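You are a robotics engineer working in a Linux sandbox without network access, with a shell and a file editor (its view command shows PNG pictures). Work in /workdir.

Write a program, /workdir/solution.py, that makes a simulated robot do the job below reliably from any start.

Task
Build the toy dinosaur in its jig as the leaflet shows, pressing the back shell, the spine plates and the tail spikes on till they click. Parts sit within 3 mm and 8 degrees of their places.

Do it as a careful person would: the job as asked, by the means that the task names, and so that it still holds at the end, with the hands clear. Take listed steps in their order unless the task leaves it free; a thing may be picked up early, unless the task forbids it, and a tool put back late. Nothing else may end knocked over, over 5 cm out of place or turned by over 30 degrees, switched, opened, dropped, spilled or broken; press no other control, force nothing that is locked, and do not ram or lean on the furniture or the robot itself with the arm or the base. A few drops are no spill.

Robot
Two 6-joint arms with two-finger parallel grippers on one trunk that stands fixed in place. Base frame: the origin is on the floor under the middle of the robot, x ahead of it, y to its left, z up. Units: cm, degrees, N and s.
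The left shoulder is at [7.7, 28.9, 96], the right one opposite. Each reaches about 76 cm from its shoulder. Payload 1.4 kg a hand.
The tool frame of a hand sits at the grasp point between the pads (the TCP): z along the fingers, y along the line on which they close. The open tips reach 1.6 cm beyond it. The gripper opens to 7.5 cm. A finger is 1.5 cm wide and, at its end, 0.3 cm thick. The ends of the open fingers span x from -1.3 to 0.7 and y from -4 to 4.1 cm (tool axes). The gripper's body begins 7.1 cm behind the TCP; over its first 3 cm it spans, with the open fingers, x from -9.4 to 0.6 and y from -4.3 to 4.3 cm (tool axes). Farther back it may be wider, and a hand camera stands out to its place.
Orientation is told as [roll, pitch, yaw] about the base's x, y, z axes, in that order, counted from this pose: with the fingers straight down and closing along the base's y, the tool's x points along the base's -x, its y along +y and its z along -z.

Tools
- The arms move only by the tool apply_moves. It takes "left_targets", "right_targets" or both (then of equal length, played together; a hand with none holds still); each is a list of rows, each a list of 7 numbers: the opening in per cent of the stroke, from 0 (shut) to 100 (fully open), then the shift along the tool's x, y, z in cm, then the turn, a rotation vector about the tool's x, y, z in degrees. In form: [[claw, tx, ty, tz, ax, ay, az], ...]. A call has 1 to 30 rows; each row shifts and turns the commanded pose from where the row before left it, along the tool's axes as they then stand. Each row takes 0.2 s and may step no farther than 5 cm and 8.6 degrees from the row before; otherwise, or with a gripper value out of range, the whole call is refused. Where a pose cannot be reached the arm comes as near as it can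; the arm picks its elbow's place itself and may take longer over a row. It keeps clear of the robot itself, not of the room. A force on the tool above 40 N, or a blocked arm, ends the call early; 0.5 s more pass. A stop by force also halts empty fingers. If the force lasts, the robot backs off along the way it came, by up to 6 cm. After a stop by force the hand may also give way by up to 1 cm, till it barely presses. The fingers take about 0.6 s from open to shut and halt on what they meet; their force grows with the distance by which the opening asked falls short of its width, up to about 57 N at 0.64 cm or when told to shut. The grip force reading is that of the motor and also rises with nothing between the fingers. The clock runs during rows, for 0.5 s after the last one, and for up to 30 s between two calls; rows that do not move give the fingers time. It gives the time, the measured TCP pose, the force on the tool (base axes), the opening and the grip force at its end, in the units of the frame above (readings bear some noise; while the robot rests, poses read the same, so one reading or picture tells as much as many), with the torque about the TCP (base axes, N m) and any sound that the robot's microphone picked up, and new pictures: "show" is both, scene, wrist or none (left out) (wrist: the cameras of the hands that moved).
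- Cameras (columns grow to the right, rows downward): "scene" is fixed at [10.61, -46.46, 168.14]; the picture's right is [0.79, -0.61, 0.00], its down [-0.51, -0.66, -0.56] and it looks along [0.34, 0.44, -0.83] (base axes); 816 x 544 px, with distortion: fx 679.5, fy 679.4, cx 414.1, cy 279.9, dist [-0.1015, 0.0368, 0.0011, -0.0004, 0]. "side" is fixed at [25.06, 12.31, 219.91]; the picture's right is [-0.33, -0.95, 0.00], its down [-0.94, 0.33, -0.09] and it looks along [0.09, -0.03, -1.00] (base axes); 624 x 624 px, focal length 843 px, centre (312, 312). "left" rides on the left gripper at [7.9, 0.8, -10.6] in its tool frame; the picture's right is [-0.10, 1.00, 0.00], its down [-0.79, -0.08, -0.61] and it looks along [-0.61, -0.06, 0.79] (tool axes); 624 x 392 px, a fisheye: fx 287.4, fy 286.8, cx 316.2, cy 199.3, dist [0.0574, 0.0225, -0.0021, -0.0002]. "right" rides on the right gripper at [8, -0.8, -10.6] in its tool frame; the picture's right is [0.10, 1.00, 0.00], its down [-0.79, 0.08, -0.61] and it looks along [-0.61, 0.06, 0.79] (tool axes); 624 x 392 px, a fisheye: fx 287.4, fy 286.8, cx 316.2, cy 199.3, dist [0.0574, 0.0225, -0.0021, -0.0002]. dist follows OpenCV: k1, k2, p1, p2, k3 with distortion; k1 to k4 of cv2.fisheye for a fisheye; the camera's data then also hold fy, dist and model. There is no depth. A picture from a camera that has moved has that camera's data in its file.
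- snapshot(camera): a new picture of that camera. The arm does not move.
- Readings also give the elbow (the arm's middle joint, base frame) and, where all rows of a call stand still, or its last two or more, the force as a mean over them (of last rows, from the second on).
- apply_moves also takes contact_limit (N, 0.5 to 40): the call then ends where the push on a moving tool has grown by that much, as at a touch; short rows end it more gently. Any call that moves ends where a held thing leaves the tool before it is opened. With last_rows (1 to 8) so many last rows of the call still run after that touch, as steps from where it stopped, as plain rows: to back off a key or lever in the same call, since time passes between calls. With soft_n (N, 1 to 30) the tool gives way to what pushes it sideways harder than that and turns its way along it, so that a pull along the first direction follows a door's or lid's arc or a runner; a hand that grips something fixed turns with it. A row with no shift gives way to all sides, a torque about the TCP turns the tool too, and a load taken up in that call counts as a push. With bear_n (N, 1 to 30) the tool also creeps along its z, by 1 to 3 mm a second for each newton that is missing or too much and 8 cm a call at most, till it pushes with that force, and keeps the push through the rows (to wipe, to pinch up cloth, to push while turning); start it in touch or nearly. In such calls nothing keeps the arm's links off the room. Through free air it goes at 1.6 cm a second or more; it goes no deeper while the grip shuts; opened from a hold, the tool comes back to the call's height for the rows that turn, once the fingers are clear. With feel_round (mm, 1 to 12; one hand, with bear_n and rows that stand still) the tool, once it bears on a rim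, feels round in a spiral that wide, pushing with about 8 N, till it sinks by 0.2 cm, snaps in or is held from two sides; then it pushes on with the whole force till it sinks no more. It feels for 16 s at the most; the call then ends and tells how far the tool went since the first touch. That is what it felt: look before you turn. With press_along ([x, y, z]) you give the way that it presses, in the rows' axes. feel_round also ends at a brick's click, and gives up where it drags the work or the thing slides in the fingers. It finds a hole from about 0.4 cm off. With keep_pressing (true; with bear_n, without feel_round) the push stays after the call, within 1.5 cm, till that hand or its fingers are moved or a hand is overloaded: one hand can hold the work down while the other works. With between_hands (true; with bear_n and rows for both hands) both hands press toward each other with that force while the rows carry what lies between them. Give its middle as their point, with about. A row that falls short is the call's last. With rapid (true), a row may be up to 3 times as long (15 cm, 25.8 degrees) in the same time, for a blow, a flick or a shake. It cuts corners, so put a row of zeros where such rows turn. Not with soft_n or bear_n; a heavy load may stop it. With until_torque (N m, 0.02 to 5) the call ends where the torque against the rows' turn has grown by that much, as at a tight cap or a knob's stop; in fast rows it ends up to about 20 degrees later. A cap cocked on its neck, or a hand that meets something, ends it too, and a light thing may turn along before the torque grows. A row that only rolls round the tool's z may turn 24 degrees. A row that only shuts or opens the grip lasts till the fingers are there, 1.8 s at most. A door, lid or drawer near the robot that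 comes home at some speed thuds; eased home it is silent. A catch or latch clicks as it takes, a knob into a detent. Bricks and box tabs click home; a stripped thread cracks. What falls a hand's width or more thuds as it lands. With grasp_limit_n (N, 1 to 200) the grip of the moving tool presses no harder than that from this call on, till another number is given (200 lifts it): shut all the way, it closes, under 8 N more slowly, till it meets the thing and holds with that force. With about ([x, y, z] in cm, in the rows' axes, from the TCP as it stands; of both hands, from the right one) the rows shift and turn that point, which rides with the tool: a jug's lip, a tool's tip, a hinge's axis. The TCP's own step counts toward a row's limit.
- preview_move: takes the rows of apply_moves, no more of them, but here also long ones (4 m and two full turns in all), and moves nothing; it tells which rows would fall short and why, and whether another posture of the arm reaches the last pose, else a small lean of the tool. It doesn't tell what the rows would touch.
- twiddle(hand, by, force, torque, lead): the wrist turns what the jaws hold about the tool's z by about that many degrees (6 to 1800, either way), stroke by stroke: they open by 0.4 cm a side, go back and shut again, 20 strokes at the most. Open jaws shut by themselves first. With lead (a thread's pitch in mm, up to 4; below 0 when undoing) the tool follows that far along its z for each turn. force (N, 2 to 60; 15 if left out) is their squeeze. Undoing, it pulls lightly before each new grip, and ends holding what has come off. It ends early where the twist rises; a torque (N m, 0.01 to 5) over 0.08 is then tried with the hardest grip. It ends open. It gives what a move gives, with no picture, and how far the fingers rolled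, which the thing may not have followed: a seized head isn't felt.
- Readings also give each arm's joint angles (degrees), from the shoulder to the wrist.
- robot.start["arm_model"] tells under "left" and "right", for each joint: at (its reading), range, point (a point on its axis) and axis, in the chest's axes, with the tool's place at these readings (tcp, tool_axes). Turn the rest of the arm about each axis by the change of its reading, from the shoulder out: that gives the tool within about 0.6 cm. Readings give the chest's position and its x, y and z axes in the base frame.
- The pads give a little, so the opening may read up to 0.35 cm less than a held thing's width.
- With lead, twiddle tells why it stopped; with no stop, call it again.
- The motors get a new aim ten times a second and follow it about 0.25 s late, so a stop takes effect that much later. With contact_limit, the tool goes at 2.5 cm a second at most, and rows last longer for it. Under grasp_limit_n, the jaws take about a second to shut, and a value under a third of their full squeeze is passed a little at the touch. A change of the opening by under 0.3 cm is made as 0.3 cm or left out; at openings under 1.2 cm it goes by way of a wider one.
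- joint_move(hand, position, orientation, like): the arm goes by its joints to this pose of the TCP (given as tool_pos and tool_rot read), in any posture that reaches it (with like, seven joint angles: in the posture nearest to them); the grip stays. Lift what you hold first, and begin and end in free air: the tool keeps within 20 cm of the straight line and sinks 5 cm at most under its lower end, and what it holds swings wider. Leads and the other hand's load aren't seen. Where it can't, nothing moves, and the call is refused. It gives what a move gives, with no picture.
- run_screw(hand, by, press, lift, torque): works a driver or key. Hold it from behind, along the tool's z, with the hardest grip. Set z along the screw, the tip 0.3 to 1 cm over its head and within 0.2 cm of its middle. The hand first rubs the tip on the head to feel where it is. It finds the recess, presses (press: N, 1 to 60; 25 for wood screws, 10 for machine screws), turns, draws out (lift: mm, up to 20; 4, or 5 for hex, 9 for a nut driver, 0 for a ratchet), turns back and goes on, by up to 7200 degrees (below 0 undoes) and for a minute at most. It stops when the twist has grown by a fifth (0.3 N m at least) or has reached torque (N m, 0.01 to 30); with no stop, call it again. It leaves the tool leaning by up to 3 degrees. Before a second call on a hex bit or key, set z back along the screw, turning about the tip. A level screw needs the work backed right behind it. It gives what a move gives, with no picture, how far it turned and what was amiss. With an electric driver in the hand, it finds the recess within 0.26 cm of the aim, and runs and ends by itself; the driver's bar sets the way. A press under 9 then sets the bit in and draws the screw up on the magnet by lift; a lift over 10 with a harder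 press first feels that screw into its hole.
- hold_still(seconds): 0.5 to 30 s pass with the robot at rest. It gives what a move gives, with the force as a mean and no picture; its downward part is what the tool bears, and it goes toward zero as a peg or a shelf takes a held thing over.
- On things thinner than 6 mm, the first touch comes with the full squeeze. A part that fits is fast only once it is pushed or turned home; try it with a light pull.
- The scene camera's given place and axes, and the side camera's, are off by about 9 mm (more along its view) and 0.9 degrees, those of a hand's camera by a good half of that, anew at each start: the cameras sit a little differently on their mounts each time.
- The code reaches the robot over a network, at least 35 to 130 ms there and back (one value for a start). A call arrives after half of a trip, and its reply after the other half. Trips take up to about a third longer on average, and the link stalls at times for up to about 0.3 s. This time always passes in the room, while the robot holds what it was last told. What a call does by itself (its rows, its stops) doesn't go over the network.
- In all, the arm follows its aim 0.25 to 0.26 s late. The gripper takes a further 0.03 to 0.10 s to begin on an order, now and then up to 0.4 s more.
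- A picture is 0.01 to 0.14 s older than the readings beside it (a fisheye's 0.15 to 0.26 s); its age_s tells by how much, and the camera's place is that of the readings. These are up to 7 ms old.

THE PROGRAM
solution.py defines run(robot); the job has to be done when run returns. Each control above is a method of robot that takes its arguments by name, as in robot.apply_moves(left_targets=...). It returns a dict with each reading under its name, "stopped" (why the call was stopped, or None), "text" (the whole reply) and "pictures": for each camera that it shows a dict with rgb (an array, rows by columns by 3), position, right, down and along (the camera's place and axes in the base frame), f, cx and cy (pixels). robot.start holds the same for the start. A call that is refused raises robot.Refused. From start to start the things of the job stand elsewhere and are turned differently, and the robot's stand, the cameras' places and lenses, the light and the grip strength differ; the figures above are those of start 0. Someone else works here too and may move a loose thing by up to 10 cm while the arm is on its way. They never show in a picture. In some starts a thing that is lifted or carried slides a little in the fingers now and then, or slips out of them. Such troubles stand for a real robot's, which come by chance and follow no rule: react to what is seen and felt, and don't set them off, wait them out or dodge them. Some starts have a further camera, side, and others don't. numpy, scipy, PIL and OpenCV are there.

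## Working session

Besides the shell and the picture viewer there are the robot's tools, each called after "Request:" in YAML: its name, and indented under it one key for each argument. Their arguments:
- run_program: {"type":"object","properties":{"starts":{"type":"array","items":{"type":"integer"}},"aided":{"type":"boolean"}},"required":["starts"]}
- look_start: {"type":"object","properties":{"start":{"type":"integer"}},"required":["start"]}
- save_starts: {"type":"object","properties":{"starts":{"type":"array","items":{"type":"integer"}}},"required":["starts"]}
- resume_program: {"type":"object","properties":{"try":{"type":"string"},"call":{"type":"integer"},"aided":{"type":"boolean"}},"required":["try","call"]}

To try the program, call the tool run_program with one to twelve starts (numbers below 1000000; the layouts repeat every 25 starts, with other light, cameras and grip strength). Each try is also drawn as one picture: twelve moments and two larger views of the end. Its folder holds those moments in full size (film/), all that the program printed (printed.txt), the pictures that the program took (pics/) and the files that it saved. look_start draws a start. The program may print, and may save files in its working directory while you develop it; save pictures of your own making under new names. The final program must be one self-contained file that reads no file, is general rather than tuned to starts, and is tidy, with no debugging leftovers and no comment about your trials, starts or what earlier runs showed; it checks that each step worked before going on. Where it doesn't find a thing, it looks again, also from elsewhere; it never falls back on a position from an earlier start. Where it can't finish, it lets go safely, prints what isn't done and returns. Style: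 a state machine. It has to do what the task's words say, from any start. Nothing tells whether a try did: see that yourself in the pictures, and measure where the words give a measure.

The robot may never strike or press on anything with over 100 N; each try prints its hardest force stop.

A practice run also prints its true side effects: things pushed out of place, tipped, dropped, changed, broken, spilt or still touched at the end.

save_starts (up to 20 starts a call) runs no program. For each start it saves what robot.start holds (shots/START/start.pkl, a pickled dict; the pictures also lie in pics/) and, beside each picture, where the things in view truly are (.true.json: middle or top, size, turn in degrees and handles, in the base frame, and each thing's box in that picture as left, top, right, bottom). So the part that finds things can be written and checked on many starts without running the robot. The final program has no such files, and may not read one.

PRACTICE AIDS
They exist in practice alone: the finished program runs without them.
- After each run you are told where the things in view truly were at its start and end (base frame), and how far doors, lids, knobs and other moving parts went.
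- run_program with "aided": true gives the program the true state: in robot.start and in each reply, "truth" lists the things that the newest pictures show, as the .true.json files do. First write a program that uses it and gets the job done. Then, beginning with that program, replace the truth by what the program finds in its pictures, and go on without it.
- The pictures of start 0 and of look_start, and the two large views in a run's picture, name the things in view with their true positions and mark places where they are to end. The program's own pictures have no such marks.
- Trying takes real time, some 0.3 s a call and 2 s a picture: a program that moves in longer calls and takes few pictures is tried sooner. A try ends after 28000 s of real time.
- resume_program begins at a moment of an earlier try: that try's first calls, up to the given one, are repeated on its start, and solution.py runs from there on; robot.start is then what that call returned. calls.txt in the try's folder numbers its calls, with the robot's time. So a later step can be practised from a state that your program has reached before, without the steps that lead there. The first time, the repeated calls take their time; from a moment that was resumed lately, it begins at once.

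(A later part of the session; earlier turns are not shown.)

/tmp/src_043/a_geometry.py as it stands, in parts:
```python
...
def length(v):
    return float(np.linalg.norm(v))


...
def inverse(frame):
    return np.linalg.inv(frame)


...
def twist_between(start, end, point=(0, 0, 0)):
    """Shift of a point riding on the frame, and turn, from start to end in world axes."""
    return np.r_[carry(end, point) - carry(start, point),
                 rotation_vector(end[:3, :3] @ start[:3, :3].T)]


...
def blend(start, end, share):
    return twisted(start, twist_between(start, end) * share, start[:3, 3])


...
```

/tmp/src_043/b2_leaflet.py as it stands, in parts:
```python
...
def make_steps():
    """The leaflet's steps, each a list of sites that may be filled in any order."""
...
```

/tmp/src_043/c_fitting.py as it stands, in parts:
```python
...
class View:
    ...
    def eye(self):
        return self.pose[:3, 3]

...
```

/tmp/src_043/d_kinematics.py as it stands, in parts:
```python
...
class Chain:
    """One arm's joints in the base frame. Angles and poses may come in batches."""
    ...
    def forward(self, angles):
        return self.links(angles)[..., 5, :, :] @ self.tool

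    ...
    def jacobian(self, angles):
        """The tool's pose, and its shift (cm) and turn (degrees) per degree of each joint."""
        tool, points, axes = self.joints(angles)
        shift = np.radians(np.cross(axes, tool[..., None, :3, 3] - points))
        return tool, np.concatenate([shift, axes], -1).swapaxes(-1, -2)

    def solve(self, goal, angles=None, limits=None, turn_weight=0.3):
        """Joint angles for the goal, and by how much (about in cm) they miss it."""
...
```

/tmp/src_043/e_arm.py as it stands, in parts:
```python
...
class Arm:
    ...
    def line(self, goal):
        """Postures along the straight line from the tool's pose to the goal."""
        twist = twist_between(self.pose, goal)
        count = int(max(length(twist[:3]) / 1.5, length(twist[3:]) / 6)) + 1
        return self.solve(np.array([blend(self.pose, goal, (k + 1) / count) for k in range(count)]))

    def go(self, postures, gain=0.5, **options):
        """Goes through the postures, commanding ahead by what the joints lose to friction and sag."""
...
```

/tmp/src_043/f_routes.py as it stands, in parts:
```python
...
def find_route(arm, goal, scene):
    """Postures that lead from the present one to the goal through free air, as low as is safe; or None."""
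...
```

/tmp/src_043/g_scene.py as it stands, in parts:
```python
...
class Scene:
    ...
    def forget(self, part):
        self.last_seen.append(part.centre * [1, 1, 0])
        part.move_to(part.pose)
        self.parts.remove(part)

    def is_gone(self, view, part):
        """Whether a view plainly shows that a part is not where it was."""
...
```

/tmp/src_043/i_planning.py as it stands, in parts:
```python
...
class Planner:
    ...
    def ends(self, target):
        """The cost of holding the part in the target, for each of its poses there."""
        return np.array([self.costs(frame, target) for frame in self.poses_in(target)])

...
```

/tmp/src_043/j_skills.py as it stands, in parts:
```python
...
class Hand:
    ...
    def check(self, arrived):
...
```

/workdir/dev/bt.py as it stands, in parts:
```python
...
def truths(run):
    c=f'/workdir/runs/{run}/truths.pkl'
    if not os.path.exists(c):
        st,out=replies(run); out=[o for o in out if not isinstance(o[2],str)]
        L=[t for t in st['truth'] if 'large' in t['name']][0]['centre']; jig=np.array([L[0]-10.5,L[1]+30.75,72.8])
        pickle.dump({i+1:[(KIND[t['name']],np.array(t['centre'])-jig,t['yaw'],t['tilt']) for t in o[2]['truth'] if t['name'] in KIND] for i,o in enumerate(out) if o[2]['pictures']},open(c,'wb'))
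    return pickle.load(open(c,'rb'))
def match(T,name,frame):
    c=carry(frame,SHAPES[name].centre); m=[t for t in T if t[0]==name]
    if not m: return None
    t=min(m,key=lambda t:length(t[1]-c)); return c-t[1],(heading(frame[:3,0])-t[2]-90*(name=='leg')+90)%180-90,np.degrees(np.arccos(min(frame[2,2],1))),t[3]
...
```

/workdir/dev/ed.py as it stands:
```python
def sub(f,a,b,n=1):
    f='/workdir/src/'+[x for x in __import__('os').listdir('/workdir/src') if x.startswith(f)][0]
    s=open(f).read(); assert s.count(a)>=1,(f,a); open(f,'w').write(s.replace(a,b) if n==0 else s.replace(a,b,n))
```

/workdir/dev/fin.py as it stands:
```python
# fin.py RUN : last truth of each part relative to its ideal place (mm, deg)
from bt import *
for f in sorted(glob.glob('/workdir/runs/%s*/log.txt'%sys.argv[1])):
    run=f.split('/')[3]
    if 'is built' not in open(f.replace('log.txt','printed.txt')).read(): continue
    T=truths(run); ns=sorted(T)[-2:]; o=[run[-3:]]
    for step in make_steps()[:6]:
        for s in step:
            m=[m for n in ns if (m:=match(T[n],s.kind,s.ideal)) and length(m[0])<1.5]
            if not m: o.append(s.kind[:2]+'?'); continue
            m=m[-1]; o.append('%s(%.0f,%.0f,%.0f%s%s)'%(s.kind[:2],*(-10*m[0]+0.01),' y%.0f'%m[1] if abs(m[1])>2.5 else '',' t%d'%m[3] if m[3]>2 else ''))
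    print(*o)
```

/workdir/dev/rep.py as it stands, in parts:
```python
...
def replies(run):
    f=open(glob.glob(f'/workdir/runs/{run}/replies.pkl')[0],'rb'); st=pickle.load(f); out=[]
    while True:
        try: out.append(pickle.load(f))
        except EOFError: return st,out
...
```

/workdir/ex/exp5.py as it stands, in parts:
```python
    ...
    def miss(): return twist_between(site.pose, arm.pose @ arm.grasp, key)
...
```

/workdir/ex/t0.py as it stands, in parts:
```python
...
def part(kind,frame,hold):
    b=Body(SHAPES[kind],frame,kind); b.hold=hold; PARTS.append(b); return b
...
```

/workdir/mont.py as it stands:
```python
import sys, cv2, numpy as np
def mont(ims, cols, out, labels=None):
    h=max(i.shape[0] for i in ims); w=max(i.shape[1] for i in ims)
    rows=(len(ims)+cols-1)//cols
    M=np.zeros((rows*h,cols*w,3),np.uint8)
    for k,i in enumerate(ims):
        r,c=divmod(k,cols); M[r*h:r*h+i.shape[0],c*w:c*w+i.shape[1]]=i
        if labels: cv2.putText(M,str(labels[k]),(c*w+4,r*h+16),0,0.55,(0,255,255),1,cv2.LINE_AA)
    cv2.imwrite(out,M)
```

```bash
cd /workdir && cat lg.sh; grep -n "INSPECT" runs/043_start81/log.txt runs/043_start73/log.txt | cut -c1-600; grep -n "PLAN leg\|seat \|enter\|leg " runs/043_start81/log.txt | cut -c1-200 | head -60
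```

```text
# lg.sh RUN_startN from to [grep -v pattern]
awk -v a=$2 -v b=$3 '$1>=a && $1<=b' /workdir/runs/$1*/log.txt | grep -v "${4:-STATE}" | cut -d' ' -f1,3- | cut -c1-${W:-230}
runs/043_start81/log.txt:170:536 586s INSPECT leg [0.62 0.58] [1.2 4.7 0.1|5.8 -1.4 1.3] leg [] [-0.1 0.1 0.2|0.1 -0.8 -0.1] leg [0.64 0.62] [1.6 4.6 -0.1|7.1 -3.8 -0.8] leg [0.73 0.7 ] [2.3 5.0 -0.0|6.4 -1.6 1.3] head [0.79 0.72] [-1.1 2.4 0.5|0.5 0.6 1.3] tail [0.68 0.79] [2.4 0.2 -0.4|-0.2 0.9 1.3]
runs/043_start81/log.txt:552:1757 2028s INSPECT leg [0.69] [0.4 -0.4 -0.5|1.0 -1.5 0.7] leg [0.74] [-0.5 -0.7 0.8|0.2 -1.1 0.4] leg [0.74] [0.7 0.2 -0.8|3.1 -1.0 -0.5] leg [] [0.6 0.6 0.5|-0.1 -1.0 0.3] head [0.81] [0.1 0.8 0.5|0.2 -1.0 -0.7] tail [0.8] [1.4 0.6 -0.5|0.3 -1.1 0.7]
runs/043_start73/log.txt:216:632 768s INSPECT leg [0.68 0.7 ] [1.2 0.7 -0.1|0.9 -3.2 1.6] leg [] [0.1 0.2 0.3|-1.9 -0.2 1.9] leg [0.57 0.64] [0.4 0.7 -0.2|0.6 -0.2 1.0] leg [0.82 0.78] [0.8 -0.0 0.1|0.6 -1.2 -2.6] head [0.8  0.77] [-0.5 1.0 0.3|0.3 -3.6 0.5] tail [0.5  0.73] [5.0 1.3 0.1|3.3 2.1 -1.7]
runs/043_start73/log.txt:627:1868 2321s INSPECT leg [0.71 0.71] [-0.2 0.4 -0.1|0.7 0.8 -0.4] leg [0.79] [-1.0 0.6 -0.7|-1.8 0.4 1.1] leg [0.66] [-0.3 0.9 0.6|-0.1 1.0 0.0] leg [] [-0.2 0.2 -0.0|0.6 -0.2 -1.5] head [0.79 0.81] [-0.0 1.0 -1.1|-0.9 2.2 -1.3] tail [0.86] [0.9 -0.2 1.5|-0.6 0.7 0.5]
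39:89 122s   enter 4,7,13 -11,11,-24 > [-0.2 0.0 -0.7|-0.5 -0.3 0.0] -45 b-7 b-7 [-0.2 0.0 -0.7|-0.5 -0.3 0.0] 3.0
41:91 124s   seat [-1.1 1.2 0.1|-0.3 -0.1 0.0] axes [-0.  1. -0.]
44:98 130s PLAN leg left cost 2.2 from [-4.3 39.8  2.1] to leg [0. 0. 0.]  [[0.0, -1.0, 0.0], [-0.38, 0.0, -0.92], [1.59, 0.0, 5.35]]
46:103 144s  look#103 0.75 [1.9 2.3 2.1|0.4 -0.4 0.1] | leg 0.83 [0.0 0.3 -0.1|-0.3 0.4 -1.8]
47:112 151s  look#112 0.82 [0.9 0.3 0.8|0.1 -0.1 0.0] | leg 0.84 [0.1 0.0 -0.0|0.1 0.1 1.0]
51:120 158s  look#120 0.79 [0.5 -0.1 0.1|-0.0 -0.1 -0.0] | leg 0.80 [-0.1 0.2 0.0|0.4 0.1 0.7]
57:150 187s   enter -23,10,20 -29,19,-8 > [1.1 -0.0 0.0|-0.2 -0.3 0.4] -42 b0 b0 [1.1 -0.0 0.0|-0.2 -0.3 0.4] 5.1
59:152 189s   seat [0.9 -0.5 0.6|-0.3 -0.3 0.4] axes [ 1. -0.  0.]
60:161 196s  look#161 0.71 [0.1 -0.5 -0.2|-0.0 -0.0 0.0] | leg 0.73 [1.5 -0.6 0.3|-0.1 1.0 0.8] | belly 0.73 [0.5 -0.2 0.1|-0.0 0.0 -0.2]
62:161 196s PLAN leg left cost 1.3 from [-13.   18.    2.8] to leg [ 0. -0.  0.]  [[0.0, 1.0, 0.0], [0.13, 0.0, -0.99], [1.07, 0.0, 5.42]]
64:164 203s  look#164 0.72 [0.6 0.2 -0.2|0.1 -0.0 -0.1] | leg 0.82 [-0.0 0.1 0.1|0.1 -0.2 0.3]
65:172 209s  look#172 0.70 [0.5 0.1 -0.0|0.0 -0.1 0.1] | leg 0.82 [-0.1 -0.2 -0.0|0.1 -0.1 0.9]
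69:182 217s  look#182 0.71 [0.3 0.1 0.2|0.0 -0.1 0.0] | leg 0.77 [0.0 -0.2 -0.0|0.1 0.1 0.4]
75:216 247s   enter -6,2,20 -13,5,-1 > [-1.1 -0.4 0.0|0.1 -1.1 0.1] -49 b0 b0 [-1.1 -0.4 0.0|0.1 -1.1 0.1] 5.6
77:218 249s   seat [-0.5 -0.5 1.1|0.2 -1.1 -0.6] axes [-1.  0. -0.]
78:227 256s  look#227 0.80 [-0.2 0.9 -0.6|0.0 0.2 0.0] | leg 0.85 [0.6 -0.3 0.2|-0.3 -0.7 -1.4] | belly 0.74 [0.4 0.3 0.3|-0.1 -1.5 -0.1]
80:227 256s PLAN leg left cost 3.4 from [-17.   31.4   2.8] to leg [ 0. -0. -0.]  [[0.0, -1.0, 0.0], [-0.26, 0.0, -0.97], [1.47, 0.0, 5.39]]
82:230 264s  look#230 0.76 [1.0 -0.1 0.5|-0.0 -0.2 -0.1] | leg 0.82 [-0.0 0.4 0.0|0.2 0.1 0.9]
83:240 272s  look#240 0.77 [0.8 0.3 0.7|0.0 -0.1 0.0] | leg 0.80 [-0.0 -0.1 -0.0|0.2 -0.1 0.3]
87:245 276s  look#245 0.71 [0.1 0.1 0.3|0.0 0.0 0.0] | leg 0.64 [-0.0 0.3 -0.0|-0.0 -0.1 3.7]
93:276 304s   enter -1,-2,7 -1,0,-0 > [1.1 -0.8 -0.5|-0.3 -0.2 0.2] -24 b-5 b-5 [1.1 -0.8 -0.5|-0.3 -0.2 0.2] 5.8
95:278 306s   seat [1.1 0.4 0.0|-0.4 -0.2 -0.1] axes [ 1.  -0.1  0. ]
96:287 314s  look#287 0.73 [-0.1 0.3 -0.9|0.1 0.1 -0.0] | leg 0.74 [0.8 0.4 0.1|-0.1 0.2 -2.9] | belly 0.76 [0.3 0.2 0.0|-0.1 -0.0 -0.1]
98:287 314s PLAN leg left cost 2.1 from [-3.  19.6  2.9] to leg [0. 0. 0.]  [[0.0, 1.0, 0.0], [0.26, 0.0, -0.97], [0.93, 0.0, 5.39]]
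100:290 320s  look#290 0.73 [0.3 0.1 0.3|0.1 -0.1 -0.0] | leg 0.85 [0.1 0.2 -0.1|-0.0 -0.1 -0.0]
101:300 328s  look#300 0.66 [0.5 0.2 0.9|-0.0 -0.1 0.0] | leg 0.89 [-0.1 0.0 0.0|0.1 0.1 1.2]
105:305 333s  look#305 0.64 [-0.2 -0.2 -0.2|-0.0 0.0 -0.0] | leg 0.81 [0.0 0.4 -0.0|-0.5 0.2 0.1]
111:332 358s   enter 0,1,27 13,-8,30 > [1.3 -0.8 14.5|-0.4 -0.4 -0.1] -60 b-3 b-3 [-0.0 0.2 -0.3|0.1 0.3 -0.1] 0.8
113:334 359s   seat [0.2 -0.2 2.0|0.1 0.2 -0.2] axes [ 1. -0.  0.]
114:343 367s  look#343 0.83 [-0.6 0.9 0.0|-0.0 0.2 -0.0] | leg 0.84 [0.3 -0.0 0.3|0.1 -0.6 0.0] | belly 0.87 [0.2 0.0 0.3|-0.0 0.2 -0.0]
129:402 431s   enter 6,2,13 -10,-3,-11 > [-0.0 0.5 13.2|0.1 0.3 -0.1] -41 b123 f1,-2,-0(12) f9,9,0(18) f19,-7,-10(20) f45,4,-22(22) f34,-2,-27(24) b95 [-1.6 3.4 6.1|1.4 1.3 -0.4] 5.8
131:404 433s   seat [0.7 1.4 14.4|1.6 1.0 -0.6] axes [-0.  1.  0.]
135:426 452s   enter -20,-14,-4 > [-1.3 -2.1 12.4|-0.2 -0.2 -0.3] -35 b54 b54 [-1.2 -5.6 1.4|-0.9 0.5 0.4] 3.7
137:428 454s   seat [-0.2 -3.2 4.1|-1.0 0.4 -1.4] axes [-0.  1.  0.]
162:521 554s   enter 5,-8,38 -15,-19,-11 > [-0.3 -0.5 12.3|-0.0 2.0 1.0] -46 b106 f-1,1,-1(12) f6,5,-2(20) f6,1,-1(25) f22,11,1(34) f12,6,-2(34) f37,39,-64(47) b9 [-3.9 2.1 0.9|0.7 3.5 -0.2] 2.2
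164:523 556s   seat [-0.1 0.7 2.3|0.9 2.8 1.4] axes [-0.  1.  0.]
168:533 573s  look#533 0.75 [0.1 0.4 0.4|0.0 -0.0 -0.0] | leg 0.28 [0.0 0.0 0.0|0.0 0.0 0.0] | leg 0.62 [0.1 3.2 -0.0|6.2 -2.2 -1.8] | leg 0.64 [0.1 4.6 0.0|8.4 -3.1 -0.3] | tail 0.68 [0.2 -0.2 0.0|0.
169:536 586s  look#536 0.74 [-0.9 -0.7 0.2|-0.1 0.2 -0.0] | leg 0.00 [0.0 0.0 0.0|0.0 0.0 0.0] | leg 0.58 [-0.1 2.3 0.1|-0.6 0.1 1.8] | leg 0.62 [0.3 2.1 0.0|-1.5 -0.8 0.4] | tail 0.79 [-0.1 0.6 -0.0|
170:536 586s INSPECT leg [0.62 0.58] [1.2 4.7 0.1|5.8 -1.4 1.3] leg [] [-0.1 0.1 0.2|0.1 -0.8 -0.1] leg [0.64 0.62] [1.6 4.6 -0.1|7.1 -3.8 -0.8] leg [0.73 0.7 ] [2.3 5.0 -0.0|6.4 -1.6 1.3] head [0.79 
185:598 658s   enter 0,-2,10 -11,8,-15 > [0.8 -0.2 2.2|-0.3 -0.3 -0.1] -46 b19 b19 [0.4 0.3 1.9|-0.2 -0.4 -0.1] 2.9
187:600 660s   seat [0.7 0.5 3.7|-0.1 -0.5 -0.2] axes [ 0.  1. -0.]
210:680 747s   enter 1,2,23 -6,-7,-13 > [-0.1 -0.2 1.0|0.4 -0.6 -0.2] -47 b10 b10 [-0.1 -0.2 1.0|0.4 -0.6 -0.2] 2.6
212:682 748s   seat [0.3 -0.2 4.8|0.5 -0.6 -0.2] axes [ 0.  1. -0.]
218:712 776s   enter 2,10,15 -2,-3,3 > [0.1 -1.9 7.1|-0.0 -0.2 -0.2] -40 b65 f-3,-2,-1(12) f4,4,-0(19) f7,0,-2(25) f16,11,1(33) f8,-3,-2(36) f13,5,0(46) f19,-0,5(58) f32,29,-50(60) b9 [-2.5 0.2 0.9|1.
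220:714 778s   seat [-0.1 -0.1 3.2|1.7 1.9 -3.0] axes [ 0.  1. -0.]
238:771 839s   enter -0,4,12 -1,-2,-13 > [0.2 -0.5 0.9|-0.3 -0.2 -0.0] -41 b9 b9 [0.2 -0.5 0.9|-0.3 -0.2 -0.0] 4.4
240:773 840s   seat [0.2 0.4 2.7|-0.3 -0.2 0.0] axes [ 0.  1. -0.]
261:836 915s   enter -1,4,20 -2,-0,4 > [-1.1 -0.9 4.0|-0.0 0.0 -0.0] -42 b36 f-3,3,-4(12) f-2,14,-10(22) f-0,2,-19(27) f17,12,-17(39) f8,-10,-26(42) b12 [-1.4 -1.3 1.2|-0.1 1.1 -0.8] -0.5
263:838 916s   seat [-0.6 -1.1 4.4|-0.1 1.0 -1.3] axes [ 0.  1. -0.]
269:860 937s   enter -11,-1,6 4,4,-2 > [0.4 -1.1 1.4|-0.1 -0.3 -0.1] -35 b14 b14 [0.4 -1.1 1.4|-0.1 -0.3 -0.1] 5.0
271:862 938s   seat [0.3 -0.7 2.0|0.0 -0.3 -0.2] axes [ 0.  1. -0.]
289:922 998s   enter 13,14,19 3,1,0 > [-0.2 0.4 -0.2|-0.2 -0.5 0.0] -14 b-2 b-2 [-0.2 0.4 -0.2|-0.2 -0.5 0.0] 4.3
291:924 999s   seat [-0.5 0.6 1.2|-0.2 -0.5 -0.0] axes [-0.  1.  0.]
309:981 1061s   enter -10,5,16 -14,-7,-10 > [-0.2 0.1 -0.3|-0.0 -0.6 0.0] -50 b-3 b-3 [-0.2 0.1 -0.3|-0.0 -0.6 0.0] 3.1
311:983 1063s   seat [0.0 0.0 0.5|-0.0 -0.6 0.2] axes [ 0.  1. -0.]
329:1044 1130s   enter -4,-2,6 -8,-3,1 > [1.9 1.7 6.7|0.2 -1.7 0.1] -52 HIGH
333:1064 1148s   enter 1,8,27 -9,-7,-0 > [1.1 0.2 6.4|0.5 -2.0 0.1] -44 HIGH
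339:1091 1182s   enter -10,-12,18 1,-6,-1 > [1.6 0.6 5.9|-0.3 -1.3 0.2] -36 HIGH
343:1115 1202s   enter -11,-1,6 -8,-1,-2 > [-0.7 -0.1 0.4|-0.2 -0.9 -0.1] -38 b4 b4 [-0.7 -0.1 0.4|-0.2 -0.9 -0.1] 4.0
345:1117 1204s   seat [-0.8 0.2 0.8|0.0 -1.0 0.4] axes [-0.  1.  0.]
```

```bash
cd /workdir/dev && cat bt.py | head -50; for r in 038 039 040 041 042; do python3 fin.py $r 2>/dev/null | grep -o "^t[0-9]*\|le([^)]*y[-0-9]*[^)]*)\|he([^)]*[yt][-0-9]*[^)]*)\|ta([^)]*[yt][-0-9]*[^)]*)" | tr '\n' ' '; echo; done
```

```text
# bt.py RUN_startN from to : belief vs truth at each 'seat' (or all looks with 'all'); errors = belief - truth in mm, world axes
from rep import *
import re
KIND={'back shell':'back','belly shell':'belly','dinosaur leg':'leg','dinosaur head':'head','dinosaur tail':'tail','small spine plate':'small plate','medium spine plate':'medium plate','large spine plate':'large plate','tail spike':'spike'}
def beliefs(run):
    f=open(f'/workdir/runs/{run}/beliefs.pkl','rb'); o={}
    while True:
        try: b=pickle.load(f); o[b[0]]=b[1:]
        except EOFError: return o
def truths(run):
    c=f'/workdir/runs/{run}/truths.pkl'
    if not os.path.exists(c):
        st,out=replies(run); out=[o for o in out if not isinstance(o[2],str)]
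        L=[t for t in st['truth'] if 'large' in t['name']][0]['centre']; jig=np.array([L[0]-10.5,L[1]+30.75,72.8])
        pickle.dump({i+1:[(KIND[t['name']],np.array(t['centre'])-jig,t['yaw'],t['tilt']) for t in o[2]['truth'] if t['name'] in KIND] for i,o in enumerate(out) if o[2]['pictures']},open(c,'wb'))
    return pickle.load(open(c,'rb'))
def match(T,name,frame):
    c=carry(frame,SHAPES[name].centre); m=[t for t in T if t[0]==name]
    if not m: return None
    t=min(m,key=lambda t:length(t[1]-c)); return c-t[1],(heading(frame[:3,0])-t[2]-90*(name=='leg')+90)%180-90,np.degrees(np.arccos(min(frame[2,2],1))),t[3]
def fmt(m): return 'none' if m is None else '(%4.1f %4.1f %4.1f y%2.0f t%.0f/%d)'%(*(10*m[0]),*m[1:])
if __name__=='__main__':
    run=sys.argv[1]; a,b=int(sys.argv[2]),int(sys.argv[3]); B,T=beliefs(run),truths(run); host=None
    for l in open(f'/workdir/runs/{run}/log.txt'):
        w=l.split()
        if not w[0].isdigit(): continue
        n=int(w[0])
        if w[2] in('PLAN','REPLAN'):
            to=l.split(' to ')[1]; host=(re.search(r'on the (\w+)',to) or [0,'tail' if 'spike' in to else 'belly'])[1]
            if a<=n<=b: print(n,' '.join(w[2:8]),'->',to[:25],l[l.find('[['):].strip()[:60])
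        if not a<=n<=b or n not in B: continue
        if w[2]=='seat' or len(sys.argv)>4 and w[2].startswith('look#'):
            side,tool,parts=B[n]; held=[p for p in parts if p[2]]; h=[p for p in parts if p[0]==host]
            print(n,side[0],*(['held',fmt(match(T[n],*held[0][:2]))] if held else []),host,fmt(match(T[n],*h[0][:2])) if h else '',' '.join(w[2:])[:45] if w[2]=='seat' else '')
t51 t53 t54 t55 le(2,1,-0 y4) t56 le(-0,3,1 y-3) t59 le(1,-0,-0 y-3) le(2,1,-0 y-3) 


t61 le(-1,1,-0 y3) le(1,1,1 y-3) t63 le(1,1,1 y-4) t64 le(2,-0,1 y-3) t66 le(1,2,-0 y-3) t68 le(2,2,-0 y3) t69 t71 
```

```bash
cd /workdir/dev && cat > t_ly.py <<'E'
# t_ly.py RUN : history of true leg poses relative to their ideal places, printed when changed
from bt import *
for run in sys.argv[1:]:
    T=truths(run); last={}
    for n in sorted(T):
        for k,s in enumerate(make_steps()[1]):
            m=match(T[n],'leg',s.ideal)
            if m and length(m[0])<0.9:
                v=np.r_[-10*m[0],m[1],m[3]]
                if k not in last or np.abs(v-last[k]).max()>1.6:
                    last[k]=v; print(run[-3:],n,'leg',k,v.round(0))
E
python3 t_ly.py 043_start81; cd ..; W=170 bash lg.sh 043_start81 395 540 | grep -v look# | head -30
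```

```text
t81 152 leg 0 [ 2. -0.  1.  1.  0.]
t81 218 leg 0 [ 1. -0.  1.  1.  2.]
t81 218 leg 1 [-1. -2.  1.  2.  1.]
t81 278 leg 2 [-0. -1.  1.  4.  1.]
t81 323 leg 2 [-0. -1.  1.  2.  0.]
t81 334 leg 3 [-2. -1.  1.  1.  0.]
t81 343 leg 3 [-2. -1. -1.  1.  0.]
t81 404 leg 0 [-0.  4.  1. -1.  8.]
t81 404 leg 1 [-2.  5.  1.  0.  9.]
t81 404 leg 2 [-0.  5.  1.  2. 10.]
t81 404 leg 3 [-2.  6.  1. -2. 11.]
t81 428 leg 0 [-0.  1.  3.  0. 12.]
t81 428 leg 1 [-2.  4.  1. -1. 11.]
t81 428 leg 2 [ 2.  2.  1.  2. 13.]
t81 428 leg 3 [ 0.  4.  1. -3. 13.]
t81 523 leg 0 [1. 4. 1. 1. 7.]
t81 523 leg 2 [-0.  5.  1.  3. 10.]
t81 523 leg 3 [-2.  4.  1. -4. 12.]
t81 600 leg 1 [-1.  2.  1. -3. 10.]
t81 641 leg 2 [-0.  4.  1.  4.  8.]
t81 682 leg 0 [1. 4. 1. 3. 5.]
t81 682 leg 1 [ 0.  4.  1. -4.  8.]
t81 682 leg 3 [-1.  5.  1. -5. 10.]
t81 714 leg 1 [-1.  5.  1. -6.  5.]
t81 714 leg 2 [-0.  4.  1.  7.  6.]
t81 714 leg 3 [-1.  6.  1. -7.  8.]
t81 729 leg 1 [-1.  4.  1. -2.  5.]
t81 789 leg 0 [-0.  1.  1.  3.  4.]
t81 789 leg 3 [-2.  4.  1. -6. 10.]
t81 838 leg 3 [-2.  4.  1. -3.  9.]
t81 924 leg 0 [-0.  1.  1.  5.  3.]
t81 924 leg 1 [-2.  1.  1. -3.  5.]
t81 939 leg 3 [-2.  2.  1. -6.  8.]
t81 983 leg 2 [-1.  2.  1.  9.  6.]
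t81 998 leg 0 [-0.  0.  1.  7.  2.]
t81 998 leg 3 [-1.  2.  1. -3.  8.]
t81 1117 leg 0 [-0.  1. -1.  8.  0.]
t81 1117 leg 1 [-1.  1.  1. -5.  4.]
t81 1117 leg 2 [-1.  4.  1.  9.  4.]
t81 1117 leg 3 [-2.  2.  1. -4.  6.]
t81 1132 leg 2 [-0.  2.  1.  7.  4.]
t81 1202 leg 0 [1. 0. 1. 6. 2.]
t81 1202 leg 1 [-1.  0.  1. -5.  2.]
t81 1202 leg 3 [-1.  2.  1. -6.  4.]
t81 1265 leg 1 [-1.  0.  1. -3.  2.]
t81 1338 leg 0 [1. 0. 1. 4. 1.]
t81 1338 leg 3 [-1.  2.  1. -8.  3.]
t81 1440 leg 2 [-0.  2.  1.  8.  1.]
t81 1440 leg 3 [-1.  2.  1. -8.  1.]
t81 1473 leg 0 [1. 1. 1. 0. 0.]
t81 1473 leg 1 [-1.  1.  1.  0.  2.]
t81 1473 leg 3 [ 0.  4.  1. -5.  3.]
t81 1614 leg 3 [ 0.  2.  1. -5.  1.]
402   enter 6,2,13 -10,-3,-11 > [-0.0 0.5 13.2|0.1 0.3 -0.1] -41 b123 f1,-2,-0(12) f9,9,0(18) f19,-7,-10(20) f45,4,-22(22) f34,-2,-27(24) b95 [-1.6 3.4 6.1|1.4 1.3 -0.4] 
404   seat [0.7 1.4 14.4|1.6 1.0 -0.6] axes [-0.  1.  0.]
407   held 0.69 [-0.3 0.3 0.4|-0.6 0.3 -0.1] w 1.94
426   enter -20,-14,-4 > [-1.3 -2.1 12.4|-0.2 -0.2 -0.3] -35 b54 b54 [-1.2 -5.6 1.4|-0.9 0.5 0.4] 3.7
428   seat [-0.2 -3.2 4.1|-1.0 0.4 -1.4] axes [-0.  1.  0.]
435 STRAIGHTEN head 22 left cost 2.4 [[0.0, 1.0, 0.0], [-0.26, 0.0, -0.97], [3.06, 0.0, 2.27]]
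457   lower 77,-3,183 53,-4,132 36,-5,78 14,-3,42 12,-3,29 4,-2,18 6,-8,13 -2,-7,2 22,-6,42 9,-8,18 5,1,12 4,0,12 5,-0,10 5,-1,9 8,-5,6 5,-5,2
457   at grasp [0.5 -0.5 0.2|0.2 0.1 -0.2]
457   roll 23
469 PLAN tail right cost 0.1 from [-10.  -14.5   1.3] to tail [0. 0. 0.]  [[0.0, -1.0, 0.0], [-0.13, 0.0, -0.99], [3.23, 0.0, 2.06]]
488   lower 2,-11,203 -4,2,155 -2,4,113 -10,7,63 -8,6,21 -13,0,13 -6,-0,11 -7,-1,10 -4,-4,-9 -14,-7,48 -2,-1,27 0,-1,22 3,2,14 3,2,1
488   at grasp [0.3 0.2 0.1|0.1 -1.0 -0.0]
489   width 2.05 of 2.1 force 55.2
490   grasp [-0.5 0.0 -0.6|-0.9 -0.1 0.1] glimpse [-0.0 -0.0 0.1|-0.3 -0.1 0.0]
497   held 0.71 [0.1 0.0 -0.1|0.1 0.3 -0.1] w 2.05
521   enter 5,-8,38 -15,-19,-11 > [-0.3 -0.5 12.3|-0.0 2.0 1.0] -46 b106 f-1,1,-1(12) f6,5,-2(20) f6,1,-1(25) f22,11,1(34) f12,6,-2(34) f37,39,-64(47) b9 [-3.9 2.1 0.9|0.
523   seat [-0.1 0.7 2.3|0.9 2.8 1.4] axes [-0.  1.  0.]
536 INSPECT leg [0.62 0.58] [1.2 4.7 0.1|5.8 -1.4 1.3] leg [] [-0.1 0.1 0.2|0.1 -0.8 -0.1] leg [0.64 0.62] [1.6 4.6 -0.1|7.1 -3.8 -0.8] leg [0.73 0.7 ] [2.3 5.0 -0.0|6.4 
536 PLAN back shell left cost 6.8 from [14.4 33.   2.2] to back shell [-0.  0.  0.]  [[0.0, 1.0, 0.0], [-0.13, 0.0, -0.99], [-0.95, 0.0, 1.88]]
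```

```bash
cd /workdir && grep -n "PLAN\|MISHAP" runs/043_start82/log.txt | cut -d: -f2- | awk '$1>1150' | cut -c1-150 | head -60; grep -n "RESTS\b" src/b1_models.py; sed -n '/^RESTS/,/^$/p' src/b1_models.py; sed -n '/^def make_spike/,/^$/p;/^def make_bench/,/^$/p' src/b1_models.py; cat dev/t_nm.py
```

```text
1210 1383s PLAN small plate on the back right cost 8.1 from [  5.  -30.8   1.8] to small plate on the back [ 0. -0.  0.]  [[0.0, 1.0, 0.0], [0.71, 0.0
1344 1535s PLAN small plate on the head right cost 15.1 from [ 10.5 -40.8   1.8] to medium plate on the tail [ 0. -0.  0.]  [[1.0, 0.0, 0.0], [0.0, -0
1395 1601s PLAN small plate on the head left cost 2.7 from [-0.3 -8.6  7.4] to small plate on the head [ 0. -0.  0.]  [[0.0, 1.0, 0.0], [0.38, 0.0, -0
1421 1643s MISHAP the arm found no way 
1427 1648s REPLAN cost 6.0 to small plate on the head [ 0. -0.  0.]
1516 1761s PLAN medium plate on the tail right cost 14.4 from [ 10.5 -35.8   2.1] to small plate on the tail [0. 0. 0.]  [[1.0, 0.0, 0.0], [0.0, -0.5,
1576 1838s PLAN medium plate on the tail left cost 3.6 from [ -0.  -11.2   7.2] to medium plate on the tail [0. 0. 0.]  [[0.0, 1.0, 0.0], [0.5, 0.0, -
1689 1976s PLAN small plate on the tail right cost 12.6 from [ 10.5 -25.8   1.8] to rack [0. 0. 0.]  [[1.0, 0.0, 0.0], [0.0, -0.5, -0.87], [0.0, 0.28,
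1745 2035s PLAN small plate on the tail right cost 4.4 from [  5.  -30.8   1.8] to small plate on the tail [-0. -0.  0.]  [[0.0, 1.0, 0.0], [0.5, 0.0,
1803 2095s PLAN tail spike right cost 11.8 from [-12.  -39.2   0.6] to tail spike [-0.  0.  0.]  [[0.0, 1.0, 0.0], [0.87, 0.0, -0.5], [-1.11, 0.0, 1.5
1933 2251s PLAN tail spike right cost 11.3 from [-17.1 -35.3   0.6] to tail spike [ 0. -0. -0.]  [[0.0, 1.0, 0.0], [0.87, 0.0, -0.5], [-1.11, 0.0, 1.5
2002 2334s PLAN tail spike right cost 29.9 from [ -4.1 -35.9   0.6] to None [ -9.6 -19.6   0.6] rough [[0.19, -0.98, -0.0], [0.85, 0.17, -0.5], [-1.5,
2047 2397s PLAN tail spike left cost 26.8 from [ 13.4 -13.7   0.6] to None [-12.7  -7.1   0.6] rough [[-0.1, 0.99, -0.14], [0.64, 0.17, 0.75], [-1.26,
2092 2470s PLAN tail spike left cost 16.1 from [-12.9  -8.3   0.6] to None [-10.    4.8   0.6]  [[0.0, 1.0, 0.0], [0.99, 0.0, 0.13], [-1.27, 0.0, 0.65
2130 2539s PLAN tail spike left cost 11.4 from [-10.5   4.    0.6] to tail spike [-0. -0.  0.]  [[0.0, 1.0, 0.0], [0.87, 0.0, -0.5], [-1.11, 0.0, 1.56
2202 2625s PLAN tail spike right cost 26.9 from [ -4.2 -35.9   0.9] to None [-10.    8.8   0.6] rough [[-0.05, -1.0, -0.01], [0.81, -0.03, -0.59], [-1
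2219 2665s MISHAP the spike slipped out 
2232 2681s PLAN tail spike right cost 34.7 from [ -3.9 -35.6   0.6] to None [ -9.7 -11.5   0.6] rough [[0.1, -0.84, -0.53], [0.64, 0.46, -0.62], [-1.2
2241 2713s MISHAP stopped in row 1 (right hand): the force on the tool passed its limit at 40 N (the readings are from after the stop); the commanded 
2247 2718s PLAN tail spike left cost inf from [ -3.9 -35.6   0.6] to None [ -3.5 -34.7   0.8]  [[0.0, 1.0, 0.0], [0.0, 0.0, -1.0], [0.0, 0.0, 2.1]]
2247 2718s MISHAP no spike is within reach 
2259 2742s PLAN tail spike left cost inf from [ -3.9 -35.6   0.6] to None [ -3.5 -34.7   0.7]  [[0.0, 1.0, 0.0], [0.0, 0.0, -1.0], [0.0, 0.0, 2.1]]
2259 2742s MISHAP no spike is within reach 
2270 2763s PLAN tail spike left cost inf from [ -4.  -35.6   0.7] to None [ -3.5 -34.7   0.8]  [[0.0, 1.0, 0.0], [0.0, 0.0, -1.0], [0.0, 0.0, 2.1]]
2270 2763s MISHAP no spike is within reach 
2281 2786s PLAN tail spike left cost inf from [ -3.9 -35.5   0.6] to None [ -3.6 -34.6   0.8]  [[0.0, 1.0, 0.0], [0.0, 0.0, -1.0], [0.0, 0.0, 2.1]]
2281 2786s MISHAP no spike is within reach 
2293 2809s PLAN tail spike right cost 37.6 from [ -3.9 -35.6   0.6] to None [ -9.7 -11.5   0.6] rough [[0.1, -0.84, -0.53], [0.64, 0.46, -0.62], [-1.2
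2296 2837s MISHAP the spike is not where it should be 
2302 2843s PLAN tail spike left cost inf from [ -3.7 -35.4   0.6] to None [ -3.3 -34.6   0.7]  [[0.0, 1.0, 0.0], [0.0, 0.0, -1.0], [0.0, 0.0, 2.1]]
2302 2843s MISHAP no spike is within reach 
2313 2867s PLAN tail spike left cost inf from [ -3.9 -35.5   0.6] to None [ -3.6 -34.7   0.8]  [[0.0, 1.0, 0.0], [0.0, 0.0, -1.0], [0.0, 0.0, 2.1]]
2313 2867s MISHAP no spike is within reach 
2324 2890s PLAN tail spike left cost inf from [ -3.9 -35.5   0.6] to None [ -3.5 -34.7   0.8]  [[0.0, 1.0, 0.0], [0.0, 0.0, -1.0], [0.0, 0.0, 2.1]]
2324 2890s MISHAP no spike is within reach 
191:RESTS = {"belly": [-Z, Z], "back": [-Z, (0, 0.74, 0.67), (0, -0.74, 0.67)],
RESTS = {"belly": [-Z, Z], "back": [-Z, (0, 0.74, 0.67), (0, -0.74, 0.67)],
         "leg": [-Z, (1, 0, 0.04), (-0.45, 0.89, -0.03), (-0.45, -0.89, -0.03), (0, 1, -0.03), (0, -1, -0.03),
                 (-0.98, 0, -0.2)],
         "head": [-Z, (0.03, 1, 0), (0.03, -1, 0), (0.19, 0, 0.98)],
         "tail": [-Z, (-0.05, 1, 0), (-0.05, -1, 0), (0.13, 0, 0.99)],
         "spike": [X, (0.966, 0, 0.258)], **{kind: [Y] for kind in PLATES}}

def make_bench():
    """Jig, mat and racks. The origin lies on the mat under the cradle; the head end is +y."""
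    jig = [(box(-2.6, 2.6, -6.87, 6.87, 1, 3.8), WHITE), (box(-5.44, 5.44, -19.46, 15.96, 0, 1), BLUE),
           (box(-4.71, -3.3, 10.22, 14.23, 1, 1.01), WHITE), (box(-4.71, -3.3, -18.02, -14.01, 1, 1.01), WHITE)]
    jig_rims = [(rectangle(-2.6, 2.6, -6.87, 6.87, 3.8), Z)]
    for half, y0, y1 in ((1.65, 11.04, 13.51), (2.19, -17.99, -14.33)):
        jig.append((box(-half, half, y0, y1, 1, 4.2), WHITE))
        jig += [(box(side * half, side * (half - 0.35), y0, y1, 4.2, 4.69), WHITE) for side in (1, -1)]
        top = rectangle(0.35 - half, half - 0.35, y0, y1, 4.2)
        jig_rims += [(top[:2], Z), (top[2:4], Z)]
    racks = [(3.5, 11.98, -42.75, -23.77), (-3, 0, -40.75, -24.76)]
    rack_rims = [(rectangle(*rack, 1.2), Z) for rack in racks]
    rack_rims += [(circle((-1.5, -38.76 + 4 * k, 1.2), 0.26), Z) for k in range(4)]
    mat = [(box(*MAT_EDGES, TABLE_Z, 0), MAT), (box(-17.04, -15.61, -45.78, -36.77, 0, 0.01), WHITE)]
    return [Body(Shape(jig, jig_rims), np.eye(4), "jig"), Body(Shape(mat), np.eye(4), "mat"),
            Body(Shape([(box(*rack, 0, 1.2), WHITE) for rack in racks], rack_rims), np.eye(4), "racks")]

def make_spike():
    """The origin is the middle of the shoulder over the pin."""
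    body = np.vstack([level(z, r, r) for z, r in ((0, 0.6), (0.9, 0.6), (2.58, 0.15))])
    return Shape([(body, CREAM), (np.vstack([level(z, 0.2, 0.2, 2, 8) for z in (0.1, -0.63)]), CREAM)])

from rep import *
for a in sys.argv[1:]:
    run,n,*nm=a.split(':'); b=state(run,int(n),*nm); sc=b.scene; sc.flops=[]; t=time.time()
    held=[a for a in b.arms if a.held]
    if held: b.mishap=None; b.replan(); m=b.move
    else: m=next_move(sc,b.arms,[p for p in sc.parts if p.name==b.target.kind and not p.fixed],b.target)
    t0=m.part.pose@m.grasp.frame; t1=(m.pose if m.site is None else m.site.pose@m.pose)@m.grasp.frame
    print(a,'%.0fs'%(time.time()-t),m.arm.side,'cost %.1f'%m.cost,m.site and m.site.name,'part z',m.pose[:3,2].round(2),m.pose[:3,3].round(1),'rough',m.grasp.rough,m.grasp.frame[:3,1:].T.round(2).tolist(),'tool z,y',t0[:3,2].round(2),t0[2,1].round(2),'->',t1[:3,2].round(2),t1[2,1].round(2),flush=True)
```

```bash
cd /workdir/dev && cat ed.py lib.py | head -40; cat ../ex/exp7.py ../ex/exp13.py; cat > t_ik.py <<'E'
from rep import *
st,out=replies('043_start73'); ch=Chain(st,'right'); rng=np.random.default_rng(0)
q=rng.uniform([-50,-20,32,-40,40,-110],[50,80,130,80,140,110],(3000,6)); F=ch.forward(q); ok=F[:,2,2]<-0.45; q,F=q[ok],F[ok]
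t=time.time(); a,m=ch.solve(F,None,ch.usable); print('from guess',len(q),(m<0.02).mean(),'%.2fs'%(time.time()-t))
q[:,2]=rng.uniform(24,34,len(q)); F=ch.forward(q); G=F.copy(); G[:,:3,3]+=rng.normal(0,1.5,(len(q),3))
for w in (0.3,0.1,0.05):
    lim=(np.maximum(ch.low+0.5,[-180,-180,27,-90,10,-180]),ch.high-0.5)
    a,m=ch.solve(G,q,lim,w); H=ch.forward(a); e=np.array([twist_between(h,g) for h,g in zip(H,G)])
    print(w,'pos',np.percentile(np.linalg.norm(e[:,:3],axis=1),[50,80,95,99,100]).round(2),'rot',np.percentile(np.linalg.norm(e[:,3:],axis=1),[50,80,95,99,100]).round(1))
E
python3 t_ik.py
```

```text
def sub(f,a,b,n=1):
    f='/workdir/src/'+[x for x in __import__('os').listdir('/workdir/src') if x.startswith(f)][0]
    s=open(f).read(); assert s.count(a)>=1,(f,a); open(f,'w').write(s.replace(a,b) if n==0 else s.replace(a,b,n))
import sys,glob,pickle,os,json,time
sys.path.insert(0,'/workdir')
os.environ.setdefault('OMP_NUM_THREADS','1'); os.environ.setdefault('OPENBLAS_NUM_THREADS','1')
for _f in sorted(glob.glob('/workdir/src/*.py')): exec(compile(open(_f).read(),_f,'exec'))
from mont import mont
np.set_printoptions(precision=3,suppress=True,linewidth=170)
def campose(p):
    u,_,v=np.linalg.svd(np.array([p['right'],p['down'],p['along']]).T); return pose(p['position'],u@v)
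def greyworld(rgb):
    c=chroma(rgb[::3,::3].astype(float)).reshape(-1,2); b=rgb[::3,::3].mean(2).ravel()
    c=c[(b>90)&(b<235)]; m=np.zeros(2)
    for r in (.2,.12,.07,.05):
        k=np.linalg.norm(c-m,axis=1)<r
        if k.sum()>50: m=np.median(c[k],0)
    return m
def draw(view,outlines,scale=3,box=None,found=False,gamma=.8):
    if box is None:
        P=np.vstack([view.project(carry(o.body.pose,o.points)) for o in outlines]); box=np.r_[P.min(0)-8,P.max(0)+8]
    x0,y0,x1,y1=np.clip(box,0,[624,392,624,392]).astype(int)
    im=(255*np.clip(view.image[y0:y1,x0:x1,::-1]/255,0,1)**gamma).astype(np.uint8)
    if scale>20: scale=scale/max(im.shape[:2])
    im=cv2.resize(im,None,fx=scale,fy=scale,interpolation=cv2.INTER_CUBIC)
    for o in outlines:
        for p,s in zip(view.project(carry(o.body.pose,o.points)),o.support):
            q=((p-[x0,y0]+.5)*scale-.5)*16
            cv2.circle(im,(int(q[0]),int(q[1])),14,(255,255,0) if s>.3 else (0,0,255),-1,cv2.LINE_AA,4)
    return im
def note(*w): pass
def pictures(): return 0
def show(t): return '[%s|%s]' % (' '.join('%.1f' % (10 * v) for v in t[:3]), ' '.join('%.1f' % v for v in t[3:]))
def checkpoint(*a): pass
def belief(*a): pass


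LIMIT = 3200


LIMIT = 600
def experiment(b):
    sc = b.scene
    plate = [p for p in sc.parts if p.name == 'small plate'][0]; home = plate.site
    pl = Planner(sc, b.arms, plate, grasps_of(plate.name)); m = pl.move(pl.costs(plate.pose, home), home, plate.pose)
    b.park(m.arm.partner); hand = b.hands[m.arm]
    hand.take(plate, m.grasp); hand.glimpse = None; hand.insert(home, m.pose)
    spike = [p for p in sc.parts if p.name == 'spike'][0]
    pl = Planner(sc, b.arms, spike, grasps_of('spike')); m = pl.move(pl.costs(spike.pose), None, spike.pose)
    b.park(m.arm.partner); b.hands[m.arm].take(spike, m.grasp)
    return b.finish
Builder.choose = experiment
from guess 1633 1.0 0.03s
0.3 pos [0.   1.23 2.97 3.39 3.91] rot [0.  0.8 2.6 4.2 7.7]
0.1 pos [ 0.    1.14  2.94  3.31 21.7 ] rot [ 0.   1.2  3.8  8.  26.5]
0.05 pos [ 0.    0.74  2.75  3.26 19.65] rot [ 0.   1.6  3.4  7.9 23.7]
```

```bash
cd /workdir/dev && cat > e1.py <<'E'
from ed import sub
sub('d','''            across = (jacobian * scale[:, None]).swapaxes(-1, -2)
            pull = across @ miss[..., None]
            free = ~np.where(pull[..., 0] < 0, angles <= low, angles >= high)[..., None]
            across = across * free
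            step = np.linalg.solve(across @ across.swapaxes(-1, -2) + 2e-5 * np.eye(6), pull * free)[..., 0]
            step *= np.minimum(1, 25 / np.maximum(np.abs(step).max(-1, keepdims=True), 1e-9))
            angles = np.clip(angles + step, low, high)
''','''            jacobian = jacobian * scale[:, None]
            step = least_step(jacobian, miss)
            stopped = (angles + step < low) | (angles + step > high)
            if stopped.any():
                forced = (np.clip(angles + step, low, high) - angles) * stopped
                step = forced + least_step(jacobian * ~stopped[..., None, :], miss - (jacobian @ forced[..., None])[..., 0])
            angles = np.clip(angles + step, low, high)
''')
sub('d','''class Chain:''','''def least_step(jacobian, miss):
    """The turns of the joints, of 25 degrees at most, that best make up for a miss."""
    across = jacobian.swapaxes(-1, -2)
    step = np.linalg.solve(across @ jacobian + 2e-5 * np.eye(6), across @ miss[..., None])[..., 0]
    return step * np.minimum(1, 25 / np.maximum(np.abs(step).max(-1, keepdims=True), 1e-9))


class Chain:''')
E
python3 e1.py; python3 t_ik.py
```

```text
from guess 1633 1.0 0.03s
0.3 pos [0.   0.46 1.32 4.53 8.03] rot [ 0.   1.7  3.9  6.7 10.4]
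0.1 pos [0.   0.08 0.37 3.18 6.67] rot [ 0.   2.8  6.6 15.9 34.1]
0.05 pos [0.   0.02 0.11 1.77 4.72] rot [ 0.   3.   6.9 12.8 68.6]
```

```bash
cd /workdir/dev && cat > e1.py <<'E'
from ed import sub
sub('d','''    across = jacobian.swapaxes(-1, -2)
    step = np.linalg.solve(across @ jacobian + 2e-5 * np.eye(6), across @ miss[..., None])[..., 0]
''','''    across, damping = jacobian.swapaxes(-1, -2), 2e-5 + 0.005 * np.linalg.norm(miss, axis=-1)[..., None, None]
    step = np.linalg.solve(across @ jacobian + damping * np.eye(6), across @ miss[..., None])[..., 0]
''')
E
python3 e1.py; python3 t_ik.py; sed -i 's/0.005 \* np.linalg.norm(miss/0.01 * np.linalg.norm(miss/' ../src/d_kinematics.py; python3 t_ik.py
```

```text
from guess 1633 1.0 0.05s
0.3 pos [0.   0.44 1.02 1.76 3.28] rot [0.  1.7 3.7 5.  9.1]
0.1 pos [0.   0.08 0.27 0.96 3.14] rot [ 0.   2.9  6.2  9.3 13.2]
0.05 pos [0.   0.02 0.09 0.86 3.13] rot [ 0.8  3.4  6.9 11.4 19.1]
from guess 1633 0.971830985915493 0.06s
0.3 pos [0.   0.45 1.02 1.76 3.28] rot [0.  1.7 3.7 5.1 9.1]
0.1 pos [0.02 0.09 0.28 0.96 3.14] rot [ 0.7  3.1  6.3  9.4 13.2]
0.05 pos [0.01 0.03 0.09 0.86 3.13] rot [ 1.7  4.1  7.5 11.6 19.1]
```

```bash
cd /workdir/dev && sed -i 's/0.01 \* np.linalg.norm(miss/0.005 * np.linalg.norm(miss/' ../src/d_kinematics.py && cat > e1.py <<'E'
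from ed import sub
sub('d','''        self.usable = (np.maximum(self.low + 0.5, [-180, -180, 21, -90, 10, -180]), self.high - 0.5)
''','''        self.limits = (np.maximum(self.low + 0.5, [-180, -180, 21, -90, 10, -180]), self.high - 0.5)
        self.usable = (np.maximum(self.low + 1, [-180, -180, 26, -90, 12, -180]), self.high - 1)
''')
sub('e','''    def solve(self, goal, near=None):
        """Joint readings that put the tool at a pose in the world, and by how much they miss it."""
        bent, miss = self.chain.solve(inverse(self.base) @ goal @ inverse(self.tip), near, self.chain.usable)
''','''    def solve(self, goal, near=None, turn_weight=0.3):
        """Joint readings that put the tool at a pose in the world, and by how much they miss it."""
        limits = tuple(self.chain.usable + self.flaws[0])
        bent, miss = self.chain.solve(inverse(self.base) @ goal @ inverse(self.tip), near, limits, turn_weight)
''')
sub('e','''    def solve(self, goal):
        return self.calibration.solve(goal, self.angles)[0]

''','')
sub('e','''        """Postures along the straight line from the tool's pose to the goal."""''','''        """Postures along the straight line to a goal. At the end of its reach, the tool leans to keep to the line."""''')
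sub('e','''        return self.solve(np.array([blend(self.pose, goal, (k + 1) / count) for k in range(count)]))''',
'''        frames = np.array([blend(self.pose, goal, (k + 1) / count) for k in range(count)])
        return self.calibration.solve(frames, self.angles, 0.12)[0]''')
sub('e','np.clip(postures, *self.chain.usable)','np.clip(postures, *self.chain.limits)')
sub('j','if miss > 0.1 or room_from_robot','if miss > 0.3 or room_from_robot')
sub('f','@ [1, 1, 3, 1, 1, 1]','@ [1, 1, 4, 1, 1, 1]')
# routes near a straight elbow
sub('f','''    chance, tools = np.random.default_rng(0), arm.chain.forward(ends)
    for attempt in range(200):
        shifts = np.tile(Z * 2.5 * attempt, (2, 1))
''','''    chance, tools = np.random.default_rng(0), arm.chain.forward(ends)
    least_lift = 5.0 * (ends[:, 2].min() < 50)  # a stretched arm strays from its path
    for attempt in range(200):
        shifts = np.tile(Z * ((least_lift + 2.5 * attempt) % 15), (2, 1))
''')
sub('j','''        route = find_route(self.arm, angles, self.scene)
        self.check(route is not None and self.arm.go(route[1:]))
''','''        route = find_route(self.arm, angles, self.scene)
        self.check(route is not None and self.arm.go(route[1:]))
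''')
# doubt once
sub('j','''        if part.root is part and part.quality < least_quality and plain:
            self.scene.forget(part)
''','''        if any(length(part.centre - spot) < 0.4 for spot in self.scene.doubted):
            plain &= self.scene.is_gone(view, part)
        if part.root is part and part.quality < least_quality and plain:
            self.scene.doubted.append(part.centre)
            self.scene.forget(part)
''')
sub('j','''        """Looks at a part. What has snapped home is not doubted, nor is what sits in a site and is seen badly."""''',
'''        """Looks at a part, and seeks it anew if it fits badly, unless it is fast, half hidden or was sought here before."""''')
sub('g','self.parts, self.last_seen = [], []','self.parts, self.last_seen, self.doubted = [], [], []')
E
python3 e1.py; grep -n "arm.solve\|self.solve\|\.usable" ../src/*.py ../ex/zlog.py; cat t_rt.py | head -20
```

```text
../src/d_kinematics.py:29:        self.usable = (np.maximum(self.low + 1, [-180, -180, 26, -90, 12, -180]), self.high - 1)
../src/e_arm.py:57:        limits = tuple(self.chain.usable + self.flaws[0])
# t_rt.py RUN side n : commanded path of call n and its clearance
from rep import *
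run,side,n=sys.argv[1],sys.argv[2],int(sys.argv[3]); st,out=replies(run); b=state(run,n); arm=[a for a in b.arms if a.side==side][0]
ch,H=joint_history(run,side); k=[i for i,h in enumerate(H) if h[0]==n][0]; q=H[k-1][2]; lag=H[k-1][3]-q; cmd=ch.forward(q)
pts,needs=hand_points(arm,1.0); bodies=[x for x in b.scene.bodies() if x is not arm.held]
for row in out[n-1][1][side+'_targets']:
    cmd=cmd@pose(row[1:4],rotation(row[4:])); q=ch.solve(cmd,q)[0]; t=arm.calibration.tool(q+lag)
    r=[(round(float(room(carry(t,pts)[None],needs,[x],9,-np.inf).min()),1),x.name) for x in bodies]
    print(t[:3,3].round(1),carry(t,arm.mount[:3,3]).round(1),q.round(0),sorted(r)[:3])
```

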